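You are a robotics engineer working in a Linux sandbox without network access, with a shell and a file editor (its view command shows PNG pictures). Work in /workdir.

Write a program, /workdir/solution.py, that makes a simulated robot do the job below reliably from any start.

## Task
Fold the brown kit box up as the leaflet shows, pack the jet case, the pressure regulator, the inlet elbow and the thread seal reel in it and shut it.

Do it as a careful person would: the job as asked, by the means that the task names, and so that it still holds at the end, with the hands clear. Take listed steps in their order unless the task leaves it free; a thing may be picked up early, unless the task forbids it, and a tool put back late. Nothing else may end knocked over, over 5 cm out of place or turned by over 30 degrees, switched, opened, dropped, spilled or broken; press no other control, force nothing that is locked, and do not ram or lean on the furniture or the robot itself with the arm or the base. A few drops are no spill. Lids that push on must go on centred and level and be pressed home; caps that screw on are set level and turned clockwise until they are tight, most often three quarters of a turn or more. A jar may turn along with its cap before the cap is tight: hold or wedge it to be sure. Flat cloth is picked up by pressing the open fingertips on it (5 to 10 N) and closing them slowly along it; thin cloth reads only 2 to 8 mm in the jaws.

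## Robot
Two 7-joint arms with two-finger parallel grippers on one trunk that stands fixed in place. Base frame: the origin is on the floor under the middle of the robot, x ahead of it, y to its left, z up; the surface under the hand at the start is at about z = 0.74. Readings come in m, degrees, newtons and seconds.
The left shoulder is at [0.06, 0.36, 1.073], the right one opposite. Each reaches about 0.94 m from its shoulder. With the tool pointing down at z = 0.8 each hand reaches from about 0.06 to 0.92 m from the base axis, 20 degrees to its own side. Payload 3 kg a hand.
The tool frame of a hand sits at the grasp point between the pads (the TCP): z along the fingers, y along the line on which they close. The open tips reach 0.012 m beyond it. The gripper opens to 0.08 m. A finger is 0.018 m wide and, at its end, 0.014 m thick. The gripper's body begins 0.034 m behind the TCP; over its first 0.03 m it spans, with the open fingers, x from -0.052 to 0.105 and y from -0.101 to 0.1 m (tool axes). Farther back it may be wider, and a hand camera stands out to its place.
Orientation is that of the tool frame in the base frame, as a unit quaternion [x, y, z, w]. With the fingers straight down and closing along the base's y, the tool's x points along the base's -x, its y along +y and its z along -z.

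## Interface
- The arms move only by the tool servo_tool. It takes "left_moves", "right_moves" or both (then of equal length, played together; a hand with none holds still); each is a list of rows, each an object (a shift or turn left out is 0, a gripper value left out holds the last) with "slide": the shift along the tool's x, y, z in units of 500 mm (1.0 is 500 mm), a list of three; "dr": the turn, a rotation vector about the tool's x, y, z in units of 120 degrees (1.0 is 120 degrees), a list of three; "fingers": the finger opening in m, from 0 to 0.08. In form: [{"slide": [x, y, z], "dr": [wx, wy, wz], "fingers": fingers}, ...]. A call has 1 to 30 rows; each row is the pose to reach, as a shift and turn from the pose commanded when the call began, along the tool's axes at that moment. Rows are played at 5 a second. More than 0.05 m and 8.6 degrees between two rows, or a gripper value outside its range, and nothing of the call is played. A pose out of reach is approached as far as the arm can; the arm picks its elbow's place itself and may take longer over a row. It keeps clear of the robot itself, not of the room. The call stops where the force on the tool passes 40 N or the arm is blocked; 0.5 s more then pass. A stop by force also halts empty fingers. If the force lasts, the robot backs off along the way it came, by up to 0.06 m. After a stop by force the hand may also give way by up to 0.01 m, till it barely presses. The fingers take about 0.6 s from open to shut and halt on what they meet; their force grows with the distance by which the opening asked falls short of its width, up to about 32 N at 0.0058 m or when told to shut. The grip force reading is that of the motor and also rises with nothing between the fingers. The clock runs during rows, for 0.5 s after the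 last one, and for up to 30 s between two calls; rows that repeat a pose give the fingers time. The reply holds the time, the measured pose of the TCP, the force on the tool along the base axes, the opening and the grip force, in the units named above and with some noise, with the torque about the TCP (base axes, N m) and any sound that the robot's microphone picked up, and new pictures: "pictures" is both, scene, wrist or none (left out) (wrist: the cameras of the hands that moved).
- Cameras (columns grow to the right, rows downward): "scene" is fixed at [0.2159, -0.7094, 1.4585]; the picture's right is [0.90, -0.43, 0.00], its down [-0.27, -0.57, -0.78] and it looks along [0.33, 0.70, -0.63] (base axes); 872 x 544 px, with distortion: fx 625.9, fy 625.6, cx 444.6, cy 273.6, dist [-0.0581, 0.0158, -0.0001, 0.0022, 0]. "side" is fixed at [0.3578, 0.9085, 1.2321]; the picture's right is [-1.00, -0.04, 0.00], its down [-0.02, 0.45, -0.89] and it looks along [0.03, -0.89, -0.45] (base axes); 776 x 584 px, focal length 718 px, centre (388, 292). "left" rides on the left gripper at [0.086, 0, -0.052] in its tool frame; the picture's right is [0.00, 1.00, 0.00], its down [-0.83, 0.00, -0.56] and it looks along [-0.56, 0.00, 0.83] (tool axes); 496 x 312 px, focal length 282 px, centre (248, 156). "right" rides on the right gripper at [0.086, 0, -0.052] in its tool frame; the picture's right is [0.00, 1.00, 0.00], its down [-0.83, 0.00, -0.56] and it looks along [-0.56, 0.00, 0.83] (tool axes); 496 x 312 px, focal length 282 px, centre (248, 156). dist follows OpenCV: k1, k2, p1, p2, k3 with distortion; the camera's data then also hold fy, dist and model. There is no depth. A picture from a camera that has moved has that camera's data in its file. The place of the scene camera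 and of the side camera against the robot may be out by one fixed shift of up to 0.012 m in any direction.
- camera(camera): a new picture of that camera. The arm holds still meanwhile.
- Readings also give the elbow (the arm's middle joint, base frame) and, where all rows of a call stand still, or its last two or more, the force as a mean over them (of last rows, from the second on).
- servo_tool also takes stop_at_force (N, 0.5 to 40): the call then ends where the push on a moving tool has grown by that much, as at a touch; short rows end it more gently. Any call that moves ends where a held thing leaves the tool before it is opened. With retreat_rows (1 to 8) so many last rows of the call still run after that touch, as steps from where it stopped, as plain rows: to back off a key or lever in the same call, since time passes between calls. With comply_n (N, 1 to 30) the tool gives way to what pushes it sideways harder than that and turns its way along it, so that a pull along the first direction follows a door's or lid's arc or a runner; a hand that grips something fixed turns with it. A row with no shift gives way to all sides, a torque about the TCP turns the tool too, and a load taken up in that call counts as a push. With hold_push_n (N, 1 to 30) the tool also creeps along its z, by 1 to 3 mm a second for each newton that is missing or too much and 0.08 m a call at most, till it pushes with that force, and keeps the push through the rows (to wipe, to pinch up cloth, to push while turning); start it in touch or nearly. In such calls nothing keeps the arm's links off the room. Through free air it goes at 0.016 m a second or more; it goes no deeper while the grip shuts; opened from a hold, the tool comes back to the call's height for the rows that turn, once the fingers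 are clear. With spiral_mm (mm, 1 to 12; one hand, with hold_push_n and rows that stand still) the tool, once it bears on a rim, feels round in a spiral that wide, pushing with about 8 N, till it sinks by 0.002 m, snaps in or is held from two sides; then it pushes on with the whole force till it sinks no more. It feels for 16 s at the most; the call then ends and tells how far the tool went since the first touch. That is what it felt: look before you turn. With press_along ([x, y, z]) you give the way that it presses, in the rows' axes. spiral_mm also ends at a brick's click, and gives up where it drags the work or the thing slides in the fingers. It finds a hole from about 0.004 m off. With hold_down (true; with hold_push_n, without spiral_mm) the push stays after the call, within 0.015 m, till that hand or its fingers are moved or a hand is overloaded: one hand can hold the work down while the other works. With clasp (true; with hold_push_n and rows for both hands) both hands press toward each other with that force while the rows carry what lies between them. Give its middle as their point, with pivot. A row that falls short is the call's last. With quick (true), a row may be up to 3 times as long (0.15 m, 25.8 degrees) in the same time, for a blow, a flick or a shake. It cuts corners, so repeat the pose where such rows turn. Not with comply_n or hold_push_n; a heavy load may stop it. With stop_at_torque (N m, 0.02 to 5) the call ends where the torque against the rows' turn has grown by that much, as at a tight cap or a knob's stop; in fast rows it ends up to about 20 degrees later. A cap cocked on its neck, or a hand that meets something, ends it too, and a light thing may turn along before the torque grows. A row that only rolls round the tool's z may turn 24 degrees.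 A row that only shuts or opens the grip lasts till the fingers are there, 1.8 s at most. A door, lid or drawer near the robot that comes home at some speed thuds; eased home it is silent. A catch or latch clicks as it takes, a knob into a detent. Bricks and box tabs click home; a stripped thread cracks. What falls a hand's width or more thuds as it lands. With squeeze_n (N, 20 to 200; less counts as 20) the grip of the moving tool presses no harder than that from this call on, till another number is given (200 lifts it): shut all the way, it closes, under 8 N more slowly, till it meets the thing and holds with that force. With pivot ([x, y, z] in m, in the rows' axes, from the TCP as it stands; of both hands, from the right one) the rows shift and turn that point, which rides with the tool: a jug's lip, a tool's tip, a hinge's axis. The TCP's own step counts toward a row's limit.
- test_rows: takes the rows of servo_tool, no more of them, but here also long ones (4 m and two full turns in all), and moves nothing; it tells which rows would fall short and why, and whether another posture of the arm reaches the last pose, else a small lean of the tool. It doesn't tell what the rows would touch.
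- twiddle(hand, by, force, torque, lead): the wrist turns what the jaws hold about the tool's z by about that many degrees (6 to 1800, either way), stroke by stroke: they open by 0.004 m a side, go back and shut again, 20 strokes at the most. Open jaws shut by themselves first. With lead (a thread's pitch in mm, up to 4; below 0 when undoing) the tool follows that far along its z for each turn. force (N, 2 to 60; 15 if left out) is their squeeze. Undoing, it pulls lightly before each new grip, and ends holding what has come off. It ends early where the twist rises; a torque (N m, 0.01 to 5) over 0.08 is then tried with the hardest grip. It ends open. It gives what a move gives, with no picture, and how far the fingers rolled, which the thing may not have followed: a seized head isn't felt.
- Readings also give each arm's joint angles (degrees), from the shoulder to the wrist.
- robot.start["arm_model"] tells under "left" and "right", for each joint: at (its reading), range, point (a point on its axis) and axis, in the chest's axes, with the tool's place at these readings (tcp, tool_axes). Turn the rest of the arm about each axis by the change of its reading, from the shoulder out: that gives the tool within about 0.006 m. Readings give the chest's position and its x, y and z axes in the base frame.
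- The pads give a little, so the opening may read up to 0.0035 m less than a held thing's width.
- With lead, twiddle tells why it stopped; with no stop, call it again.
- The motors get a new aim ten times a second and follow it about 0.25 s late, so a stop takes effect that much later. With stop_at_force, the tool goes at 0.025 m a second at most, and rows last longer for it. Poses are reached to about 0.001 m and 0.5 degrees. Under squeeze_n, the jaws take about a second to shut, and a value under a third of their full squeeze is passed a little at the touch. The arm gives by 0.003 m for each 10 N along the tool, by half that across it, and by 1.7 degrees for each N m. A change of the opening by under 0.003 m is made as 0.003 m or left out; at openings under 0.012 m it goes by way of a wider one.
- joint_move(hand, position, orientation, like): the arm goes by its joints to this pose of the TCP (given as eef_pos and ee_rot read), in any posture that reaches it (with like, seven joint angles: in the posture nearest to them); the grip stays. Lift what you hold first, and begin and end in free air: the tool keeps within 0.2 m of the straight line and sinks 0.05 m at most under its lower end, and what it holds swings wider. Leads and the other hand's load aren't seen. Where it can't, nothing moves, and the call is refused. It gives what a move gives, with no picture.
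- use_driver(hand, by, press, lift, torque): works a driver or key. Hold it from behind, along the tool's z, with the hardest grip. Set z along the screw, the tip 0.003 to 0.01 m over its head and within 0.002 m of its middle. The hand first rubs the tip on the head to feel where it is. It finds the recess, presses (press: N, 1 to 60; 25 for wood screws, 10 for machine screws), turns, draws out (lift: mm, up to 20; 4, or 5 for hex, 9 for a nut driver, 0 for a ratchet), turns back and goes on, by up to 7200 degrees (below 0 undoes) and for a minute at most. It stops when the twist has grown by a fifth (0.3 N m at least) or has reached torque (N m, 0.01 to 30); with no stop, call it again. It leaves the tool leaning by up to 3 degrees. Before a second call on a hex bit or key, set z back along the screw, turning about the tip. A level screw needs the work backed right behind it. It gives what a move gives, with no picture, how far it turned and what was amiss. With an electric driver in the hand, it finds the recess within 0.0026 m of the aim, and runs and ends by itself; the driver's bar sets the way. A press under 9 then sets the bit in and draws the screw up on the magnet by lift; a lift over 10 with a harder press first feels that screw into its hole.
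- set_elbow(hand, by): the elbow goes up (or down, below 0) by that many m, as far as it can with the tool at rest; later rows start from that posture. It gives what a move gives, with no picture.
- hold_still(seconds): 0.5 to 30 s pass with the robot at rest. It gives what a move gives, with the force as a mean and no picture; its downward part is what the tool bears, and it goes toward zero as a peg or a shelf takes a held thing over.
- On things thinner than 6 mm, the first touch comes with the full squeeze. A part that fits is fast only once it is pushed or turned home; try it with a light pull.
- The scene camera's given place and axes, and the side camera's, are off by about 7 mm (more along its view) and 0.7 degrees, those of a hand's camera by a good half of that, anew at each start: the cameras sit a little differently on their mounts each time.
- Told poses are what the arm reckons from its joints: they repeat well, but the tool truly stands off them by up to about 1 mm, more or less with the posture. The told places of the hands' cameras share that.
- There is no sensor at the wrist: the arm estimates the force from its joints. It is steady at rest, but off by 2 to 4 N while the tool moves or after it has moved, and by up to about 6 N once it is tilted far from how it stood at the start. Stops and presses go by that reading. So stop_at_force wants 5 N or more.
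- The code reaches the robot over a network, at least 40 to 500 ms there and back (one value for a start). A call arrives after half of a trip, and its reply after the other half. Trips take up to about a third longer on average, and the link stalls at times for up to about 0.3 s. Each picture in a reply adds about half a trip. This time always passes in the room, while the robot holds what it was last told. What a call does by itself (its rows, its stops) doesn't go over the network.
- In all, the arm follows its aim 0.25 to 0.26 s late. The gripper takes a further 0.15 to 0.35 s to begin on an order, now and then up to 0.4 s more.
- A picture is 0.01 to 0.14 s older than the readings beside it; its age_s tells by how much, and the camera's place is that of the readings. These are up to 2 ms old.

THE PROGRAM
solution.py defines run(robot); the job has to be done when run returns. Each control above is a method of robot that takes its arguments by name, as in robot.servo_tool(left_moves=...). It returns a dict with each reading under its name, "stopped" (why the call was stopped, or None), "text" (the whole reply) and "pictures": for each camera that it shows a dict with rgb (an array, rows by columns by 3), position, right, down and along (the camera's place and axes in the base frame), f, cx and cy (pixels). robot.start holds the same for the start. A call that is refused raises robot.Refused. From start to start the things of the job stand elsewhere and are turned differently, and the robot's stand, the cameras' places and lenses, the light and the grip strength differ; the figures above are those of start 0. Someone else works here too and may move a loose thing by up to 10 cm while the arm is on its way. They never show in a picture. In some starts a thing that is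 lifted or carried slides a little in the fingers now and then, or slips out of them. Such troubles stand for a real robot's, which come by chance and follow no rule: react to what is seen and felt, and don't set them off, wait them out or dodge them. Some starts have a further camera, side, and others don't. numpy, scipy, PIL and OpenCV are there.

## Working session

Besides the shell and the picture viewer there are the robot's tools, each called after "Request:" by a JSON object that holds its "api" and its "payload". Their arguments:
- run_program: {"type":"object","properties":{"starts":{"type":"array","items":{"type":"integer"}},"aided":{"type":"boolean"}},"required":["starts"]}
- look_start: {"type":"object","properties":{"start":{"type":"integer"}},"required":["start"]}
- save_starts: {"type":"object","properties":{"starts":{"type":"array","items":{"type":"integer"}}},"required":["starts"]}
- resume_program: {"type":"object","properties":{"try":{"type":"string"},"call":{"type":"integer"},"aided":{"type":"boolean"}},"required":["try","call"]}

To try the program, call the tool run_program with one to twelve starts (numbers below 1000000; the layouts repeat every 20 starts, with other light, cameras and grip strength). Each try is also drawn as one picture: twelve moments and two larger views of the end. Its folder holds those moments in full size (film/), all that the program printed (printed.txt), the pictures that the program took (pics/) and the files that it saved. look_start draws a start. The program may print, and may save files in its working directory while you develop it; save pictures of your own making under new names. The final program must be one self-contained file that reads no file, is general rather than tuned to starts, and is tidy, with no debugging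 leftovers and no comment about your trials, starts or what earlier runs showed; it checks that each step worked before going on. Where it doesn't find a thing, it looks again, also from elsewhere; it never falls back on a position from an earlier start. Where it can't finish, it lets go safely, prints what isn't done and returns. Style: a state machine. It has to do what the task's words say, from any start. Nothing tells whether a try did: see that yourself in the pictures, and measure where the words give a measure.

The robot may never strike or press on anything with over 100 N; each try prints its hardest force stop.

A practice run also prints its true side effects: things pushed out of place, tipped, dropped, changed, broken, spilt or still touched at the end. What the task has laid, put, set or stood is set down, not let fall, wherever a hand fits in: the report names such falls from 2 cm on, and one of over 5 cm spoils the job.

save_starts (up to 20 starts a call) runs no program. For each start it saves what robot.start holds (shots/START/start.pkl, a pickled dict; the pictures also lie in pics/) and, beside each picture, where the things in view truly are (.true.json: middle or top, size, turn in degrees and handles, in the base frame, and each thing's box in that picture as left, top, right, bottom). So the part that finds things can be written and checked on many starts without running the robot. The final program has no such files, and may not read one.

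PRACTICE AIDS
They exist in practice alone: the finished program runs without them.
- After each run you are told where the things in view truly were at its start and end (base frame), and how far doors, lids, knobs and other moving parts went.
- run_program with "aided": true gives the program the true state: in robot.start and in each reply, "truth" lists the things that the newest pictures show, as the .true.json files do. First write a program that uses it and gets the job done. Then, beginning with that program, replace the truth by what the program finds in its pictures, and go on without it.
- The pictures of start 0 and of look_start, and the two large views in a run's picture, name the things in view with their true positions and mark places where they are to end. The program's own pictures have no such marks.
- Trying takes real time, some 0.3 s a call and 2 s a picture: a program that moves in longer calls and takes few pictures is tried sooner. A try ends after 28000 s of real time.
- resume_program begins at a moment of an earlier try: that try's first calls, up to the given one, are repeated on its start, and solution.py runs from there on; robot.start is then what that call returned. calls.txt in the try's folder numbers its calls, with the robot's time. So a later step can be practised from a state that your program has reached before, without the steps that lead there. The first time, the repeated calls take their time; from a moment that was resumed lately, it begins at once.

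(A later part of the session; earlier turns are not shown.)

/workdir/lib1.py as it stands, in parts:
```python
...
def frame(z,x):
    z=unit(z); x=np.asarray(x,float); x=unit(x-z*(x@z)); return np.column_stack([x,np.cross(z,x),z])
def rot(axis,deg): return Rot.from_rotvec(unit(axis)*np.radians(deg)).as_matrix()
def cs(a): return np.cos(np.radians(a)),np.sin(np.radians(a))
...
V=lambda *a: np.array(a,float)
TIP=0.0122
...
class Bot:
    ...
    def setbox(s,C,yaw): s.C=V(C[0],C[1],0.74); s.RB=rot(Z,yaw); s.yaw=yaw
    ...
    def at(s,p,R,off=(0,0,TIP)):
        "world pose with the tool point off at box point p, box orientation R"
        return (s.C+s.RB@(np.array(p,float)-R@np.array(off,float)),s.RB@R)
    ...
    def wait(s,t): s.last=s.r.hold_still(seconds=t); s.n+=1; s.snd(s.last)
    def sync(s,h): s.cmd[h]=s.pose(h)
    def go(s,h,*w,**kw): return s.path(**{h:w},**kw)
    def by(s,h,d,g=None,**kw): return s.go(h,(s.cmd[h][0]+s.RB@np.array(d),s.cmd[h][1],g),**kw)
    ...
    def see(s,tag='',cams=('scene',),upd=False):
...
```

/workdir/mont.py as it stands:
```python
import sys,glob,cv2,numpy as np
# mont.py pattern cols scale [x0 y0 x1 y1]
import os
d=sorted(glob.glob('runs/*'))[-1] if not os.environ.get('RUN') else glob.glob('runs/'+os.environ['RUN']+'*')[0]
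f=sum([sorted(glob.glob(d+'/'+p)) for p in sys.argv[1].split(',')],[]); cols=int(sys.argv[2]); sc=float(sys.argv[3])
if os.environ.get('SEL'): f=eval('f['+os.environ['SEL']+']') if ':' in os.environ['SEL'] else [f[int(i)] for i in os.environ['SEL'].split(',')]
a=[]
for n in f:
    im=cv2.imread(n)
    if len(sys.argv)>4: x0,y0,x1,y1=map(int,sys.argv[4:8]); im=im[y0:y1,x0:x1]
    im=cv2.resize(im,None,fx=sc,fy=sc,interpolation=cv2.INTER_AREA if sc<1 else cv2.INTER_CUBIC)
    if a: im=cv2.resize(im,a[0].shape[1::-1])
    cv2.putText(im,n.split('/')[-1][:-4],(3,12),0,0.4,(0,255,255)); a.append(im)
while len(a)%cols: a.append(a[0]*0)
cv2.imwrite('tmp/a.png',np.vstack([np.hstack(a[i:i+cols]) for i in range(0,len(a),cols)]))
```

Request:
{"api": "resume_program", "payload": {"try": "025_start13", "call": 201, "aided": true}}

```text
start 13: the program ran to its end; ended at 328 s after 28 calls; force stops 0; side effects: kit box roll is still touched; picture: runs/026_start13/film.png
truly, at the start (base frame, m): brown kit box middle [0.565, -0.047, 0.741], turned 10.0 degrees; jet case middle [0.357, -0.238, 0.75], turned 70.0 degrees; brown kit box inside top [0.565, -0.045, 0.742], turned 10.0 degrees; pressure regulator middle [0.691, -0.398, 0.751], turned 170.0 degrees; inlet elbow middle [0.355, 0.31, 0.75], turned 160.0 degrees; thread seal reel middle [0.546, 0.339, 0.749], turned 58.0 degrees; brown kit box left front ear middle [0.463, -0.171, 0.741], turned to -0.0 degrees (shut 90.0, open 0.0); brown kit box right lid wing middle [0.639, 0.175, 0.741], turned to 0.0 degrees (shut 90.0, open 0.0); brown kit box lid flap middle [0.513, 0.246, 0.741], turned to 0.0 degrees (shut 90.0, open 0.0); brown kit box wall top middle [0.588, -0.176, 0.741],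 turned to -0.0 degrees (shut 90.0, open 0.0); brown kit box front wall middle [0.583, -0.149, 0.741], turned to -0.0 degrees (shut 90.0, open 0.0); brown kit box inner wall middle [0.593, -0.204, 0.741], turned to -0.0 degrees (shut 90.0, open 0.0); brown kit box left side middle [0.445, -0.068, 0.741], turned to 0.0 degrees (shut 90.0, open 0.0); brown kit box lid middle [0.53, 0.153, 0.741], turned to 0.0 degrees (shut 90.0, open 0.0); brown kit box right back ear middle [0.666, 0.076, 0.741], turned to 0.0 degrees (shut 90.0, open 0.0); brown kit box back wall middle [0.547, 0.055, 0.741], turned to -0.0 degrees (shut 90.0, open 0.0)
truly, at the end (base frame, m): brown kit box middle [0.56, -0.033, 0.741], turned 21.0 degrees; jet case middle [0.357, -0.238, 0.75], turned 70.0 degrees; brown kit box inside top [0.56, -0.032, 0.743], turned 21.0 degrees; pressure regulator middle [0.691, -0.398, 0.751], turned 170.0 degrees; inlet elbow middle [0.355, 0.31, 0.75], turned 160.0 degrees; thread seal reel middle [0.546, 0.339, 0.749], turned 58.0 degrees; brown kit box wall top middle [0.587, -0.104, 0.792], turned to 87.8 degrees (shut 90.0, open 0.0); brown kit box inner wall middle [0.586, -0.101, 0.767], turned to 91.4 degrees (shut 90.0, open 0.0); brown kit box front wall middle [0.588, -0.107, 0.767], turned to 89.5 degrees (shut 90.0, open 0.0); brown kit box lid flap middle [0.464, 0.223, 0.762], turned to 96.6 degrees (shut 90.0, open 0.0); brown kit box right lid wing middle [0.575, 0.192, 0.761], turned to 89.3 degrees (shut 90.0, open 0.0); brown kit box right side middle [0.651, 0.0, 0.767], turned to 90.1 degrees (shut 90.0, open 0.0); brown kit box left side middle [0.47, -0.067, 0.767], turned to 90.1 degrees (shut 90.0, open 0.0); brown kit box lid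 middle [0.489, 0.156, 0.741], turned to 0.1 degrees (shut 90.0, open 0.0); brown kit box left lid wing middle [0.404, 0.128, 0.761], turned to 98.2 degrees (shut 90.0, open 0.0); brown kit box right back ear middle [0.597, 0.064, 0.766], turned to 84.2 degrees (shut 90.0, open 0.0)
truly, parts that move: brown kit box left front ear turns from 90 (shut) to 0 (open) degrees: -0 at the start, -0 to -0 on the way, -0 at the end; brown kit box right lid wing turns from 90 (shut) to 0 (open) degrees: 0 at the start, 0 to 160.9 on the way, 89.3 at the end; brown kit box lid flap turns from 90 (shut) to 0 (open) degrees: 0 at the start, 0 to 172 on the way, 96.6 at the end; brown kit box wall top turns from 90 (shut) to 0 (open) degrees: -0 at the start, -0 to 87.8 on the way, 87.8 at the end; brown kit box front wall turns from 90 (shut) to 0 (open) degrees: -0 at the start, -0 to 89.6 on the way, 89.5 at the end; brown kit box inner wall turns from 90 (shut) to 0 (open) degrees: -0 at the start, -0 to 91.4 on the way, 91.4 at the end; brown kit box left side turns from 90 (shut) to 0 (open) degrees: 0 at the start, 0 to 90.2 on the way, 90.1 at the end; brown kit box lid turns from 90 (shut) to 0 (open) degrees: 0 at the start, -1.6 to 0.6 on the way, 0.1 at the end
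  r err [-0.5  0.1  9.2] 0.3 F [-6.7 -3.5 23.8] w 0.0796
  l err [0.3 0.  1. ] 0.6 F [ 1.5 -1.  -3.4] w 0.0597
#6 s t300 ([0.56, -0.033, 0.741], 20.0, 0) FL=3 IW=91 LBE=85 LS=90 LW=98 RBE=84 RS=90 RW=89
  l err [0.6 2.2 1.5] 0.1 F [0.7 7.2 0.6] w 0.0605
#9 s t306 ([0.56, -0.033, 0.741], 20.0, 0) FL=49 IW=91 LBE=85 LS=90 LW=98 RBE=84 RS=90 RW=89
  l err [-0.2  0.9  1.1] 0.3 F [1.4 2.7 0.3] w 0.0601
#11 80 t307 ([0.56, -0.033, 0.741], 20.0, 0) FL=77 IW=91 LBE=85 LS=90 LW=98 RBE=84 RS=90 RW=89
  r err [0.6 0.5 7.2] 0.2 F [-6.2 -0.7 19.3] w 0.08
  l err [-0.1  0.1  1.8] 0.3 F [ 1.7 -1.3  3.1] w 0.0597
#19 155 t321 ([0.56, -0.033, 0.741], 21.0, 0) FL=150 FW=90 IW=91 LS=90 LW=98 RS=90 RW=89 WT=88
  l err [-0.   0.2  1.8] 0.3 F [3.1 1.7 2.3] w 0.0597
#21 0.008 t323 ([0.56, -0.033, 0.741], 21.0, 0) FL=166 FW=90 IW=91 LS=90 LW=98 RS=90 RW=89 WT=88
  l err [-0.6  0.   2.1] 0.3 F [ 1.3 -1.4  1.9] w 0.0593
#23 0.004 t324 ([0.56, -0.033, 0.741], 21.0, 0) FL=172 FW=90 IW=91 LS=90 LW=98 RS=90 RW=89 WT=88
#26 rel t328 ([0.56, -0.033, 0.741], 21.0, 0) FL=97 FW=90 IW=91 LS=90 LW=98 RBE=84 RS=90 RW=89 WT=88
#28 flap t328 ([0.56, -0.033, 0.741], 21.0, 0) FL=97 FW=90 IW=91 LS=90 LW=98 RBE=84 RS=90 RW=89 WT=88
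```

```bash
cd /workdir
tail -1 runs/026_start13/calls.txt; cat > f7.py <<'EOF'
DOWN=frame(-Z,-X)
def lidpt(T,BW,s):
    return V(0.078+0.051*cs(BW)[0]+s*cs(T)[0],0.001+0.051*cs(BW)[1]+s*cs(T)[1])
def run(robot):
    b=Bot(robot); b.setbox((0.56,-0.033),21); h='left'
    RR=rot(X,40)@frame(-Z,Y); off=(-0.0088,0,TIP)
    R=rot(X,-1.8)@DOWN
    P=lambda y,z,st=0.04: b.at((0.0,y,z+0.0005),R,(0,0.04,TIP))+(0.08,st)
    b.go(h,P(0.29,0.09),P(0.285,0.01)); b.sync(h)
    for k in range(3):
        b.go(h,P(0.285,0.003,0.01),P(0.285,-0.001,0.001),P(0.274,-0.001,0.002),log=True)
        pts=[lidpt(T,T-(12+0.35*T),0.147)-V(0,0.002) for T in (15,22,30,40,50)]
        b.go(h,P(0.274,0.01,0.004),*[P(*p,0.012) for p in pts],log=True)
        A=b.see('lift',(h,'scene'))
        if A.get('BW',0)>10: break
        b.go(h,P(0.285,0.09))
    pts=[lidpt(T,0.56*T,s) for T,s in((60,0.135),(75,0.128),(90,0.125),(100,0.125))]
    b.go(h,*[P(*p,0.015) for p in pts],log=True); b.wait(1); b.see('100',(h,'scene'))
    b.go(h,*[P(*p,0.03) for p in pts[::-1]],P(0.24,0.14),P(0.26,0.2)); b.see('rel',(h,'scene'))
    def Q(T,BW,s,p,st=0.012,d=0):
        y,z=lidpt(T,BW,s); n=V(0,cs(T)[1],-cs(T)[0])
        return b.at(V(0,y,z)+n*(0.001-d+0.0088*abs(cs(p-180+T)[1])),rot(X,-p)@frame(-Z,-Y))+(0.08,st)
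    b.go(h,b.at((0,0.31,0.2),DOWN)); b.go(h,Q(35,20,0.15,55,0.04),Q(40,22,0.125,55,0.04)); b.see('under',('scene',))
    b.go(h,Q(60,34,0.125,55),Q(80,45,0.125,55),Q(105,60,0.125,55),log=True); b.see('105',('scene',))
    b.go(h,Q(110,80,0.07,55),log=True); b.see('110',('scene',))
    b.by('right',[0,0,0.012]); b.go('right',b.at((0,-0.11,0.07),RR,off),b.at((0,-0.11,0.02),RR,off),b.at((0,-0.0795,0.03),RR,(0.0088,0,TIP))+(None,0.01))
    for T,BW,s,p in ((125,85,0.06,50),(135,85,0.06,45),(145,85,0.06,40),(160,85,0.06,35),(170,86,0.06,30),(179,89,0.06,25)):
        b.go(h,Q(T,BW,s,p,0.006),log=True); b.see(T,('scene','side'))
    b.go(h,Q(180,90,0.06,25,0.002,0.005),log=True); b.see('press',('scene','side'))
    b.by(h,[0,0,0.06],step=0.005); b.see('end',('scene','side'))
EOF
cat lib1.py f7.py > solution.py
```

```text
229 328.2 s camera
```

Request:
{"api": "resume_program", "payload": {"try": "026_start13", "call": 229, "aided": true}}

```text
start 13: the program ran to its end; ended at 370 s after 45 calls; force stops 0; side effects: none; picture: runs/027_start13/film.png
truly, at the start (base frame, m): brown kit box middle [0.565, -0.047, 0.741], turned 10.0 degrees; jet case middle [0.357, -0.238, 0.75], turned 70.0 degrees; brown kit box inside top [0.565, -0.045, 0.742], turned 10.0 degrees; pressure regulator middle [0.691, -0.398, 0.751], turned 170.0 degrees; inlet elbow middle [0.355, 0.31, 0.75], turned 160.0 degrees; thread seal reel middle [0.546, 0.339, 0.749], turned 58.0 degrees; brown kit box left front ear middle [0.463, -0.171, 0.741], turned to -0.0 degrees (shut 90.0, open 0.0); brown kit box right lid wing middle [0.639, 0.175, 0.741], turned to 0.0 degrees (shut 90.0, open 0.0); brown kit box lid flap middle [0.513, 0.246, 0.741], turned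 to 0.0 degrees (shut 90.0, open 0.0); brown kit box wall top middle [0.588, -0.176, 0.741], turned to -0.0 degrees (shut 90.0, open 0.0); brown kit box front wall middle [0.583, -0.149, 0.741], turned to -0.0 degrees (shut 90.0, open 0.0); brown kit box inner wall middle [0.593, -0.204, 0.741], turned to -0.0 degrees (shut 90.0, open 0.0); brown kit box left side middle [0.445, -0.068, 0.741], turned to 0.0 degrees (shut 90.0, open 0.0); brown kit box lid middle [0.53, 0.153, 0.741], turned to 0.0 degrees (shut 90.0, open 0.0); brown kit box right back ear middle [0.666, 0.076, 0.741], turned to 0.0 degrees (shut 90.0, open 0.0); brown kit box back wall middle [0.547, 0.055, 0.741], turned to -0.0 degrees (shut 90.0, open 0.0)
truly, at the end (base frame, m): brown kit box middle [0.56, -0.032, 0.741], turned 21.0 degrees; jet case middle [0.357, -0.238, 0.75], turned 70.0 degrees; brown kit box inside top [0.56, -0.031, 0.742], turned 21.0 degrees; pressure regulator middle [0.691, -0.398, 0.751], turned 170.0 degrees; inlet elbow middle [0.355, 0.31, 0.75], turned 160.0 degrees; thread seal reel middle [0.546, 0.339, 0.749], turned 58.0 degrees; brown kit box front wall middle [0.588, -0.105, 0.767], turned to 89.4 degrees (shut 90.0, open 0.0); brown kit box inner wall middle [0.586, -0.1, 0.767], turned to 90.5 degrees (shut 90.0, open 0.0); brown kit box wall top middle [0.587, -0.103, 0.792], turned to 88.7 degrees (shut 90.0, open 0.0); brown kit box left side middle [0.471, -0.067, 0.767], turned to 90.1 degrees (shut 90.0, open 0.0); brown kit box right side middle [0.65, 0.002, 0.767], turned to 90.1 degrees (shut 90.0, open 0.0); brown kit box right back ear middle [0.597, 0.065, 0.766], turned to 84.1 degrees (shut 90.0, open 0.0); brown kit box left back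 ear middle [0.469, 0.016, 0.766], turned to 85.0 degrees (shut 90.0, open 0.0); brown kit box back wall middle [0.523, 0.064, 0.742], turned to 0.6 degrees (shut 90.0, open 0.0); brown kit box lid middle [0.491, 0.15, 0.774], turned to 25.6 degrees (shut 90.0, open 0.0); brown kit box left lid wing middle [0.409, 0.113, 0.793], turned to 98.2 degrees (shut 90.0, open 0.0)
truly, parts that move: brown kit box left front ear turns from 90 (shut) to 0 (open) degrees: -0 at the start, -0 to -0 on the way, -0 at the end; brown kit box right lid wing turns from 90 (shut) to 0 (open) degrees: 0 at the start, 0 to 89.4 on the way, 89.3 at the end; brown kit box lid flap turns from 90 (shut) to 0 (open) degrees: 0 at the start, 0 to 172 on the way, 117.5 at the end; brown kit box wall top turns from 90 (shut) to 0 (open) degrees: -0 at the start, -0 to 88.7 on the way, 88.7 at the end; brown kit box front wall turns from 90 (shut) to 0 (open) degrees: -0 at the start, -0 to 90.5 on the way, 89.4 at the end; brown kit box inner wall turns from 90 (shut) to 0 (open) degrees: -0 at the start, -0 to 91.4 on the way, 90.5 at the end; brown kit box left side turns from 90 (shut) to 0 (open) degrees: 0 at the start, 0 to 90.1 on the way, 90.1 at the end; brown kit box lid turns from 90 (shut) to 0 (open) degrees: 0 at the start, 0 to 31.5 on the way, 25.6 at the end
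00 t341 ([0.561, -0.034, 0.741], 21.0, 0) FW=90 IW=91 LBE=85 LID=20 LS=90 LW=98 RBE=84 RS=90 WT=88
#12 rel t344 ([0.561, -0.034, 0.741], 21.0, 0) FL=96 FW=90 IW=91 LBE=85 LID=20 LS=90 RBE=84 RS=90 WT=88
#15 under t349 ([0.561, -0.034, 0.741], 21.0, 0) FL=118 FW=90 IW=90 LID=24 LS=90 LW=98 RS=90 RW=89 WT=89
  l err [ 0.7 -0.   0.6] 0.2 F [-1.5 -0.4 -0.8] w 0.0796
#17 105 t353 ([0.561, -0.034, 0.741], 21.0, 0) FW=90 IW=90 LBE=85 LID=27 LS=90 LW=98 RBE=84 RS=90 WT=89
  l err [ 0.3 -0.2  0.4] 0.3 F [ 0.4 -0.   0.7] w 0.0796
#19 110 t354 ([0.561, -0.034, 0.741], 21.0, 0) FW=90 IW=90 LBE=85 LID=27 LS=90 LW=98 RBE=84 RS=90 WT=89
  l err [1.6 0.8 1. ] 0.3 F [-0.9  0.1  0.5] w 0.0796
#24 125 t358 ([0.56, -0.032, 0.741], 21.0, 0) BW=1 FW=89 IW=90 LBE=85 LID=26 LS=90 LW=98 RBE=84 RS=90 WT=89
  l err [0.8 0.2 0.2] 0.3 F [ 1.6  0.9 -0.6] w 0.0796
#27 135 t359 ([0.56, -0.032, 0.741], 21.0, 0) BW=1 FW=89 IW=90 LBE=85 LID=26 LS=90 LW=98 RBE=84 RS=90 WT=89
  l err [ 1.4 -0.5  0.8] 0.3 F [ 0.3 -0.4  0.2] w 0.0796
#30 145 t361 ([0.56, -0.032, 0.741], 21.0, 0) BW=1 FW=89 IW=90 LBE=85 LID=26 LS=90 LW=98 RBE=84 RS=90 WT=89
  l err [ 1.3 -0.5  0.7] 0.3 F [-0.5  0.2  0. ] w 0.0796
#33 160 t363 ([0.56, -0.032, 0.741], 21.0, 0) BW=1 FW=89 IW=90 LBE=85 LID=26 LS=90 LW=98 RBE=84 RS=90 WT=89
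  l err [1.2 4.  5.2] 3.1 F [ 0.8 -0.1 -0.4] w 0.0796
#36 170 t364 ([0.56, -0.032, 0.741], 21.0, 0) BW=1 FW=89 IW=90 LBE=85 LID=26 LS=90 LW=98 RBE=84 RS=90 WT=89
  l err [ 0.4 10.  12.4] 8.1 F [-0.4 -1.1  0.5] w 0.0796
SHORT width: 0.08
right_grip_force: 0.0
right_joint angles: [10.8, 40.3, 5.3, 110.5, 52.6, 48.2, 41.2]
right_elbow: [0.321, -0.3019, 1.261]
left joints allow a turn about the tool's z of: [230.0, -100.0]
chest position: [0.0, -0.0001, 1.0732]
chest axes: [[1.0, 0.0, 0.0], [0.0, 1.0, 0.0], [0.0, 0.0, 1.0]]
#39 179 t365 ([0.56, -0.032, 0.741], 21.0, 0) BW=1 FW=89 IW=90 LBE=85 LID=26 LS=90 LW=98 RBE=84 RS=90 WT=89
  l err [ 0.6 12.6 17.1] 8.1 F [-0.6 -0.1  0.4] w 0.0796
SHORT width: 0.08
right_grip_force: 0.0
right_joint angles: [10.8, 40.3, 5.3, 110.5, 52.6, 48.2, 41.2]
right_elbow: [0.321, -0.3019, 1.261]
left joints allow a turn about the tool's z of: [230.0, -100.0]
chest position: [0.0, -0.0001, 1.0732]
chest axes: [[1.0, 0.0, 0.0], [0.0, 1.0, 0.0], [0.0, 0.0, 1.0]]
#42 press t366 ([0.56, -0.032, 0.741], 21.0, 0) BW=1 FW=89 IW=90 LBE=85 LID=26 LS=90 LW=98 RBE=84 RS=90 WT=89
#45 end t370 ([0.56, -0.032, 0.741], 21.0, 0) BW=1 FW=89 IW=90 LBE=85 LID=26 LS=90 LW=98 RBE=84 RS=90 WT=89
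```

```bash
cd /workdir && head -14 runs/027_start13/printed.txt; SEL=0:6 python3 mont.py 'pics/*scene.png' 3 1.3 380 120 780 420
```

```text
  l err [0.8 2.2 0.6] 0.4 F [1.1 7.8 4.1] w 0.08
  l err [0.2 0.6 0.4] 0.3 F [-0.2  1.2  0.2] w 0.08
#5 lift t336 ([0.561, -0.034, 0.742], 21.0, 1) BW=17 FL=97 FW=90 IW=91 LID=32 LS=90 LW=98 RS=90 RW=89 WT=88
  l err [ 0.2  0.9 -0.2] 0.3 F [0.4 0.5 0.2] w 0.0796
#9 100 t341 ([0.561, -0.034, 0.741], 21.0, 0) FW=90 IW=91 LBE=85 LID=20 LS=90 LW=98 RBE=84 RS=90 WT=88
#12 rel t344 ([0.561, -0.034, 0.741], 21.0, 0) FL=96 FW=90 IW=91 LBE=85 LID=20 LS=90 RBE=84 RS=90 WT=88
#15 under t349 ([0.561, -0.034, 0.741], 21.0, 0) FL=118 FW=90 IW=90 LID=24 LS=90 LW=98 RS=90 RW=89 WT=89
  l err [ 0.7 -0.   0.6] 0.2 F [-1.5 -0.4 -0.8] w 0.0796
#17 105 t353 ([0.561, -0.034, 0.741], 21.0, 0) FW=90 IW=90 LBE=85 LID=27 LS=90 LW=98 RBE=84 RS=90 WT=89
  l err [ 0.3 -0.2  0.4] 0.3 F [ 0.4 -0.   0.7] w 0.0796
#19 110 t354 ([0.561, -0.034, 0.741], 21.0, 0) FW=90 IW=90 LBE=85 LID=27 LS=90 LW=98 RBE=84 RS=90 WT=89
  l err [1.6 0.8 1. ] 0.3 F [-0.9  0.1  0.5] w 0.0796
#24 125 t358 ([0.56, -0.032, 0.741], 21.0, 0) BW=1 FW=89 IW=90 LBE=85 LID=26 LS=90 LW=98 RBE=84 RS=90 WT=89
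  l err [0.8 0.2 0.2] 0.3 F [ 1.6  0.9 -0.6] w 0.0796
```

View /workdir/tmp/a.png

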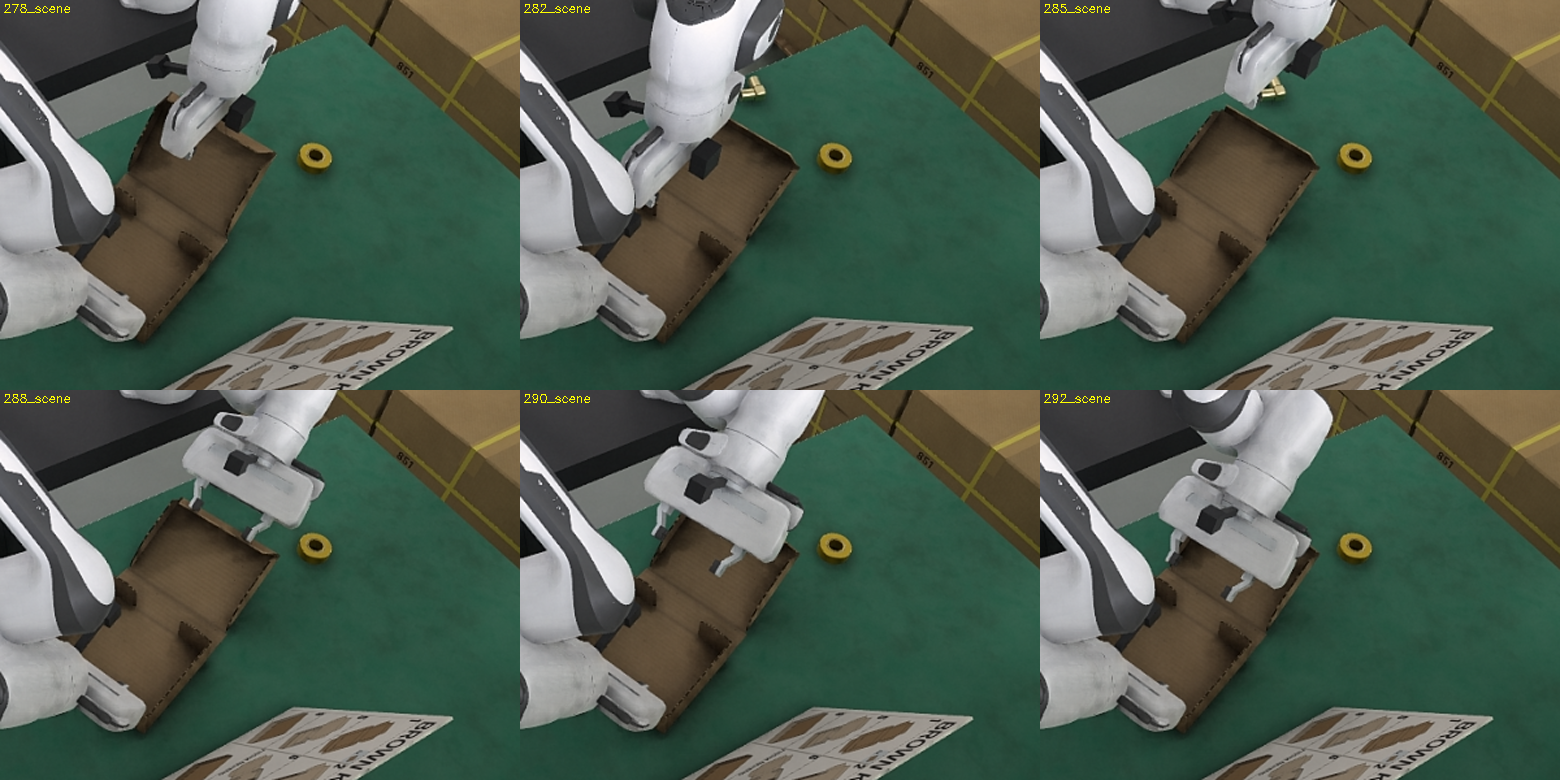

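```bash
cd /workdir && ls && cat lib1.py
```

```text
e1.py
e2.py
e3.py
e4.py
e5.py
e6.py
e7.py
e8.py
f1.py
f2.py
f3.py
f4.py
f5.py
f6.py
f7.py
lib0.py
lib1.py
mont.py
pics
runs
shots
solution.py
start0
tmp
util.py
import numpy as np, cv2
from scipy.spatial.transform import Rotation as Rot
np.set_printoptions(precision=4,suppress=True,linewidth=200)
def unit(v):
    v=np.asarray(v,float); return v/np.linalg.norm(v)
def frame(z,x):
    z=unit(z); x=np.asarray(x,float); x=unit(x-z*(x@z)); return np.column_stack([x,np.cross(z,x),z])
def rot(axis,deg): return Rot.from_rotvec(unit(axis)*np.radians(deg)).as_matrix()
def cs(a): return np.cos(np.radians(a)),np.sin(np.radians(a))
X,Y,Z=np.eye(3)
V=lambda *a: np.array(a,float)
TIP=0.0122
SH={'left side':'LS','right side':'RS','left front ear':'LFE','right front ear':'RFE','left back ear':'LBE','right back ear':'RBE','front wall':'FW','wall top':'WT','inner wall':'IW','back wall':'BW','lid':'LID','lid flap':'FL','left lid wing':'LW','right lid wing':'RW'}
class Bot:
    def __init__(s,robot,C=(0.565,-0.047),yaw=10):
        s.r=robot; s.last=robot.start; s.n=0
        s.cmd={h:s.pose(h) for h in('left','right')}
        s.setbox(C,yaw)
    def setbox(s,C,yaw): s.C=V(C[0],C[1],0.74); s.RB=rot(Z,yaw); s.yaw=yaw
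    def pose(s,h): return np.array(s.last[h+'_eef_pos']),Rot.from_quat(s.last[h+'_ee_rot']).as_matrix()
    def F(s,h): return (s.RB.T@np.array(s.last[h+'_force'])).round(1)
    def at(s,p,R,off=(0,0,TIP)):
        "world pose with the tool point off at box point p, box orientation R"
        return (s.C+s.RB@(np.array(p,float)-R@np.array(off,float)),s.RB@R)
    def path(s,step=0.04,rs=8.0,log=False,**kw):
        "waypoints (p,R[,g[,step]])"
        P={h:[s.cmd[h]]+list(kw.pop(h)) for h in('left','right') if h in kw}
        rows={h:[] for h in P}
        for i in range(len(next(iter(P.values())))-1):
            n=1
            for h,w in P.items():
                st=w[i+1][3] if len(w[i+1])>3 else step
                n=max(n,np.ceil(np.linalg.norm(w[i+1][0]-w[i][0])/st-1e-6),np.ceil(np.degrees(Rot.from_matrix(w[i][1].T@w[i+1][1]).magnitude())/rs))
            for h,w in P.items():
                rv=Rot.from_matrix(w[i][1].T@w[i+1][1]).as_rotvec()
                for k in range(1,int(n)+1):
                    rows[h].append((w[i][0]+(w[i+1][0]-w[i][0])*k/n,w[i][1]@Rot.from_rotvec(rv*k/n).as_matrix(),w[i+1][2] if len(w[i+1])>2 else None))
        N=len(next(iter(rows.values()))); a=0
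        while a<N:
            e=min(N,a+30)
            for h in P:
                for k in range(a,e):
                    if Rot.from_matrix(s.cmd[h][1].T@rows[h][k][1]).magnitude()>2.0: e=min(e,k);break
            args={}
            for h in P:
                p0,R0=s.cmd[h]; L=[]
                for p,R,g in rows[h][a:e]:
                    d={'slide':list(R0.T@(p-p0)/0.5),'dr':list(np.degrees(Rot.from_matrix(R0.T@R).as_rotvec())/120)}
                    if g is not None: d['fingers']=float(g)
                    L.append(d)
                args[h+'_moves']=L
            s.last=s.r.servo_tool(**args,**kw); s.n+=1
            bad=False
            for h in P:
                s.cmd[h]=rows[h][e-1][:2]
                p,R=s.pose(h); dp=s.RB.T@(p-s.cmd[h][0]); dr=np.degrees(Rot.from_matrix(R.T@s.cmd[h][1]).magnitude())
                short=not s.last['stopped'] and (np.linalg.norm(dp)>0.02 or dr>6 or 'fell short' in s.last['text'])
                if log or short: print(' ',h[0],'err',(dp*1000).round(1),round(dr,1),'F',s.F(h),'w',s.last[h+'_gripper_width'])
                if short: print('SHORT',s.last['text'][-300:]); bad=True
                if s.last['stopped'] or 'hold_push_n' in kw or short: s.cmd[h]=(p,R)
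            s.snd(s.last)
            if s.last['stopped']:
                if 'as was asked' not in s.last['stopped']:
                    print('STOP',s.last['clock'],s.last['stopped'][:130],{h:s.RB.T@(s.pose(h)[0]-s.C) for h in P})
                    s.cmd={h:s.pose(h) for h in s.cmd}
                return False
            if bad: return False
            a=e
        return True
    def snd(s,r):
        L=[l for l in r['text'].split('\n') if not l.startswith(('left','right','chest','clock','stopped'))]
        if L: print('  TXT',str(L)[:200])
    def wait(s,t): s.last=s.r.hold_still(seconds=t); s.n+=1; s.snd(s.last)
    def sync(s,h): s.cmd[h]=s.pose(h)
    def go(s,h,*w,**kw): return s.path(**{h:w},**kw)
    def by(s,h,d,g=None,**kw): return s.go(h,(s.cmd[h][0]+s.RB@np.array(d),s.cmd[h][1],g),**kw)
    def grip(s,h,g,**kw): return s.by(h,[0,0,0],g=g,**kw)
    def see(s,tag='',cams=('scene',),upd=False):
        T={}
        for c in cams:
            r=s.r.camera(camera=c); s.n+=1
            T.update({t['name'].replace('brown kit box ',''):t for t in r['truth']})
        B=T.get('brown kit box')
        if B and upd: s.setbox(B['centre'],B['yaw'])
        s.T=T; s.A={SH[n]:t['now'] for n,t in T.items() if n in SH}
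        print(f"#{s.n} {tag} t{s.last['clock']:.0f}",B and (B['centre'],B['yaw'],B['tilt']),' '.join(f'{n}={a:.0f}' for n,a in sorted(s.A.items()) if abs(a)>0.5))
        return s.A
def hold(b,h,p,R,off,press=0.008):
    p=V(*p)
    b.go(h,b.at(p+0.07*Z,R,off)+(0.08,),b.at(p+0.008*Z,R,off)); b.sync(h)
    b.go(h,b.at(p+0.002*Z,R,off)+(None,0.002),b.at(p-0.002*Z,R,off)+(None,0.001),b.at(p-press*Z,R,off)+(None,0.002),log=True)
```

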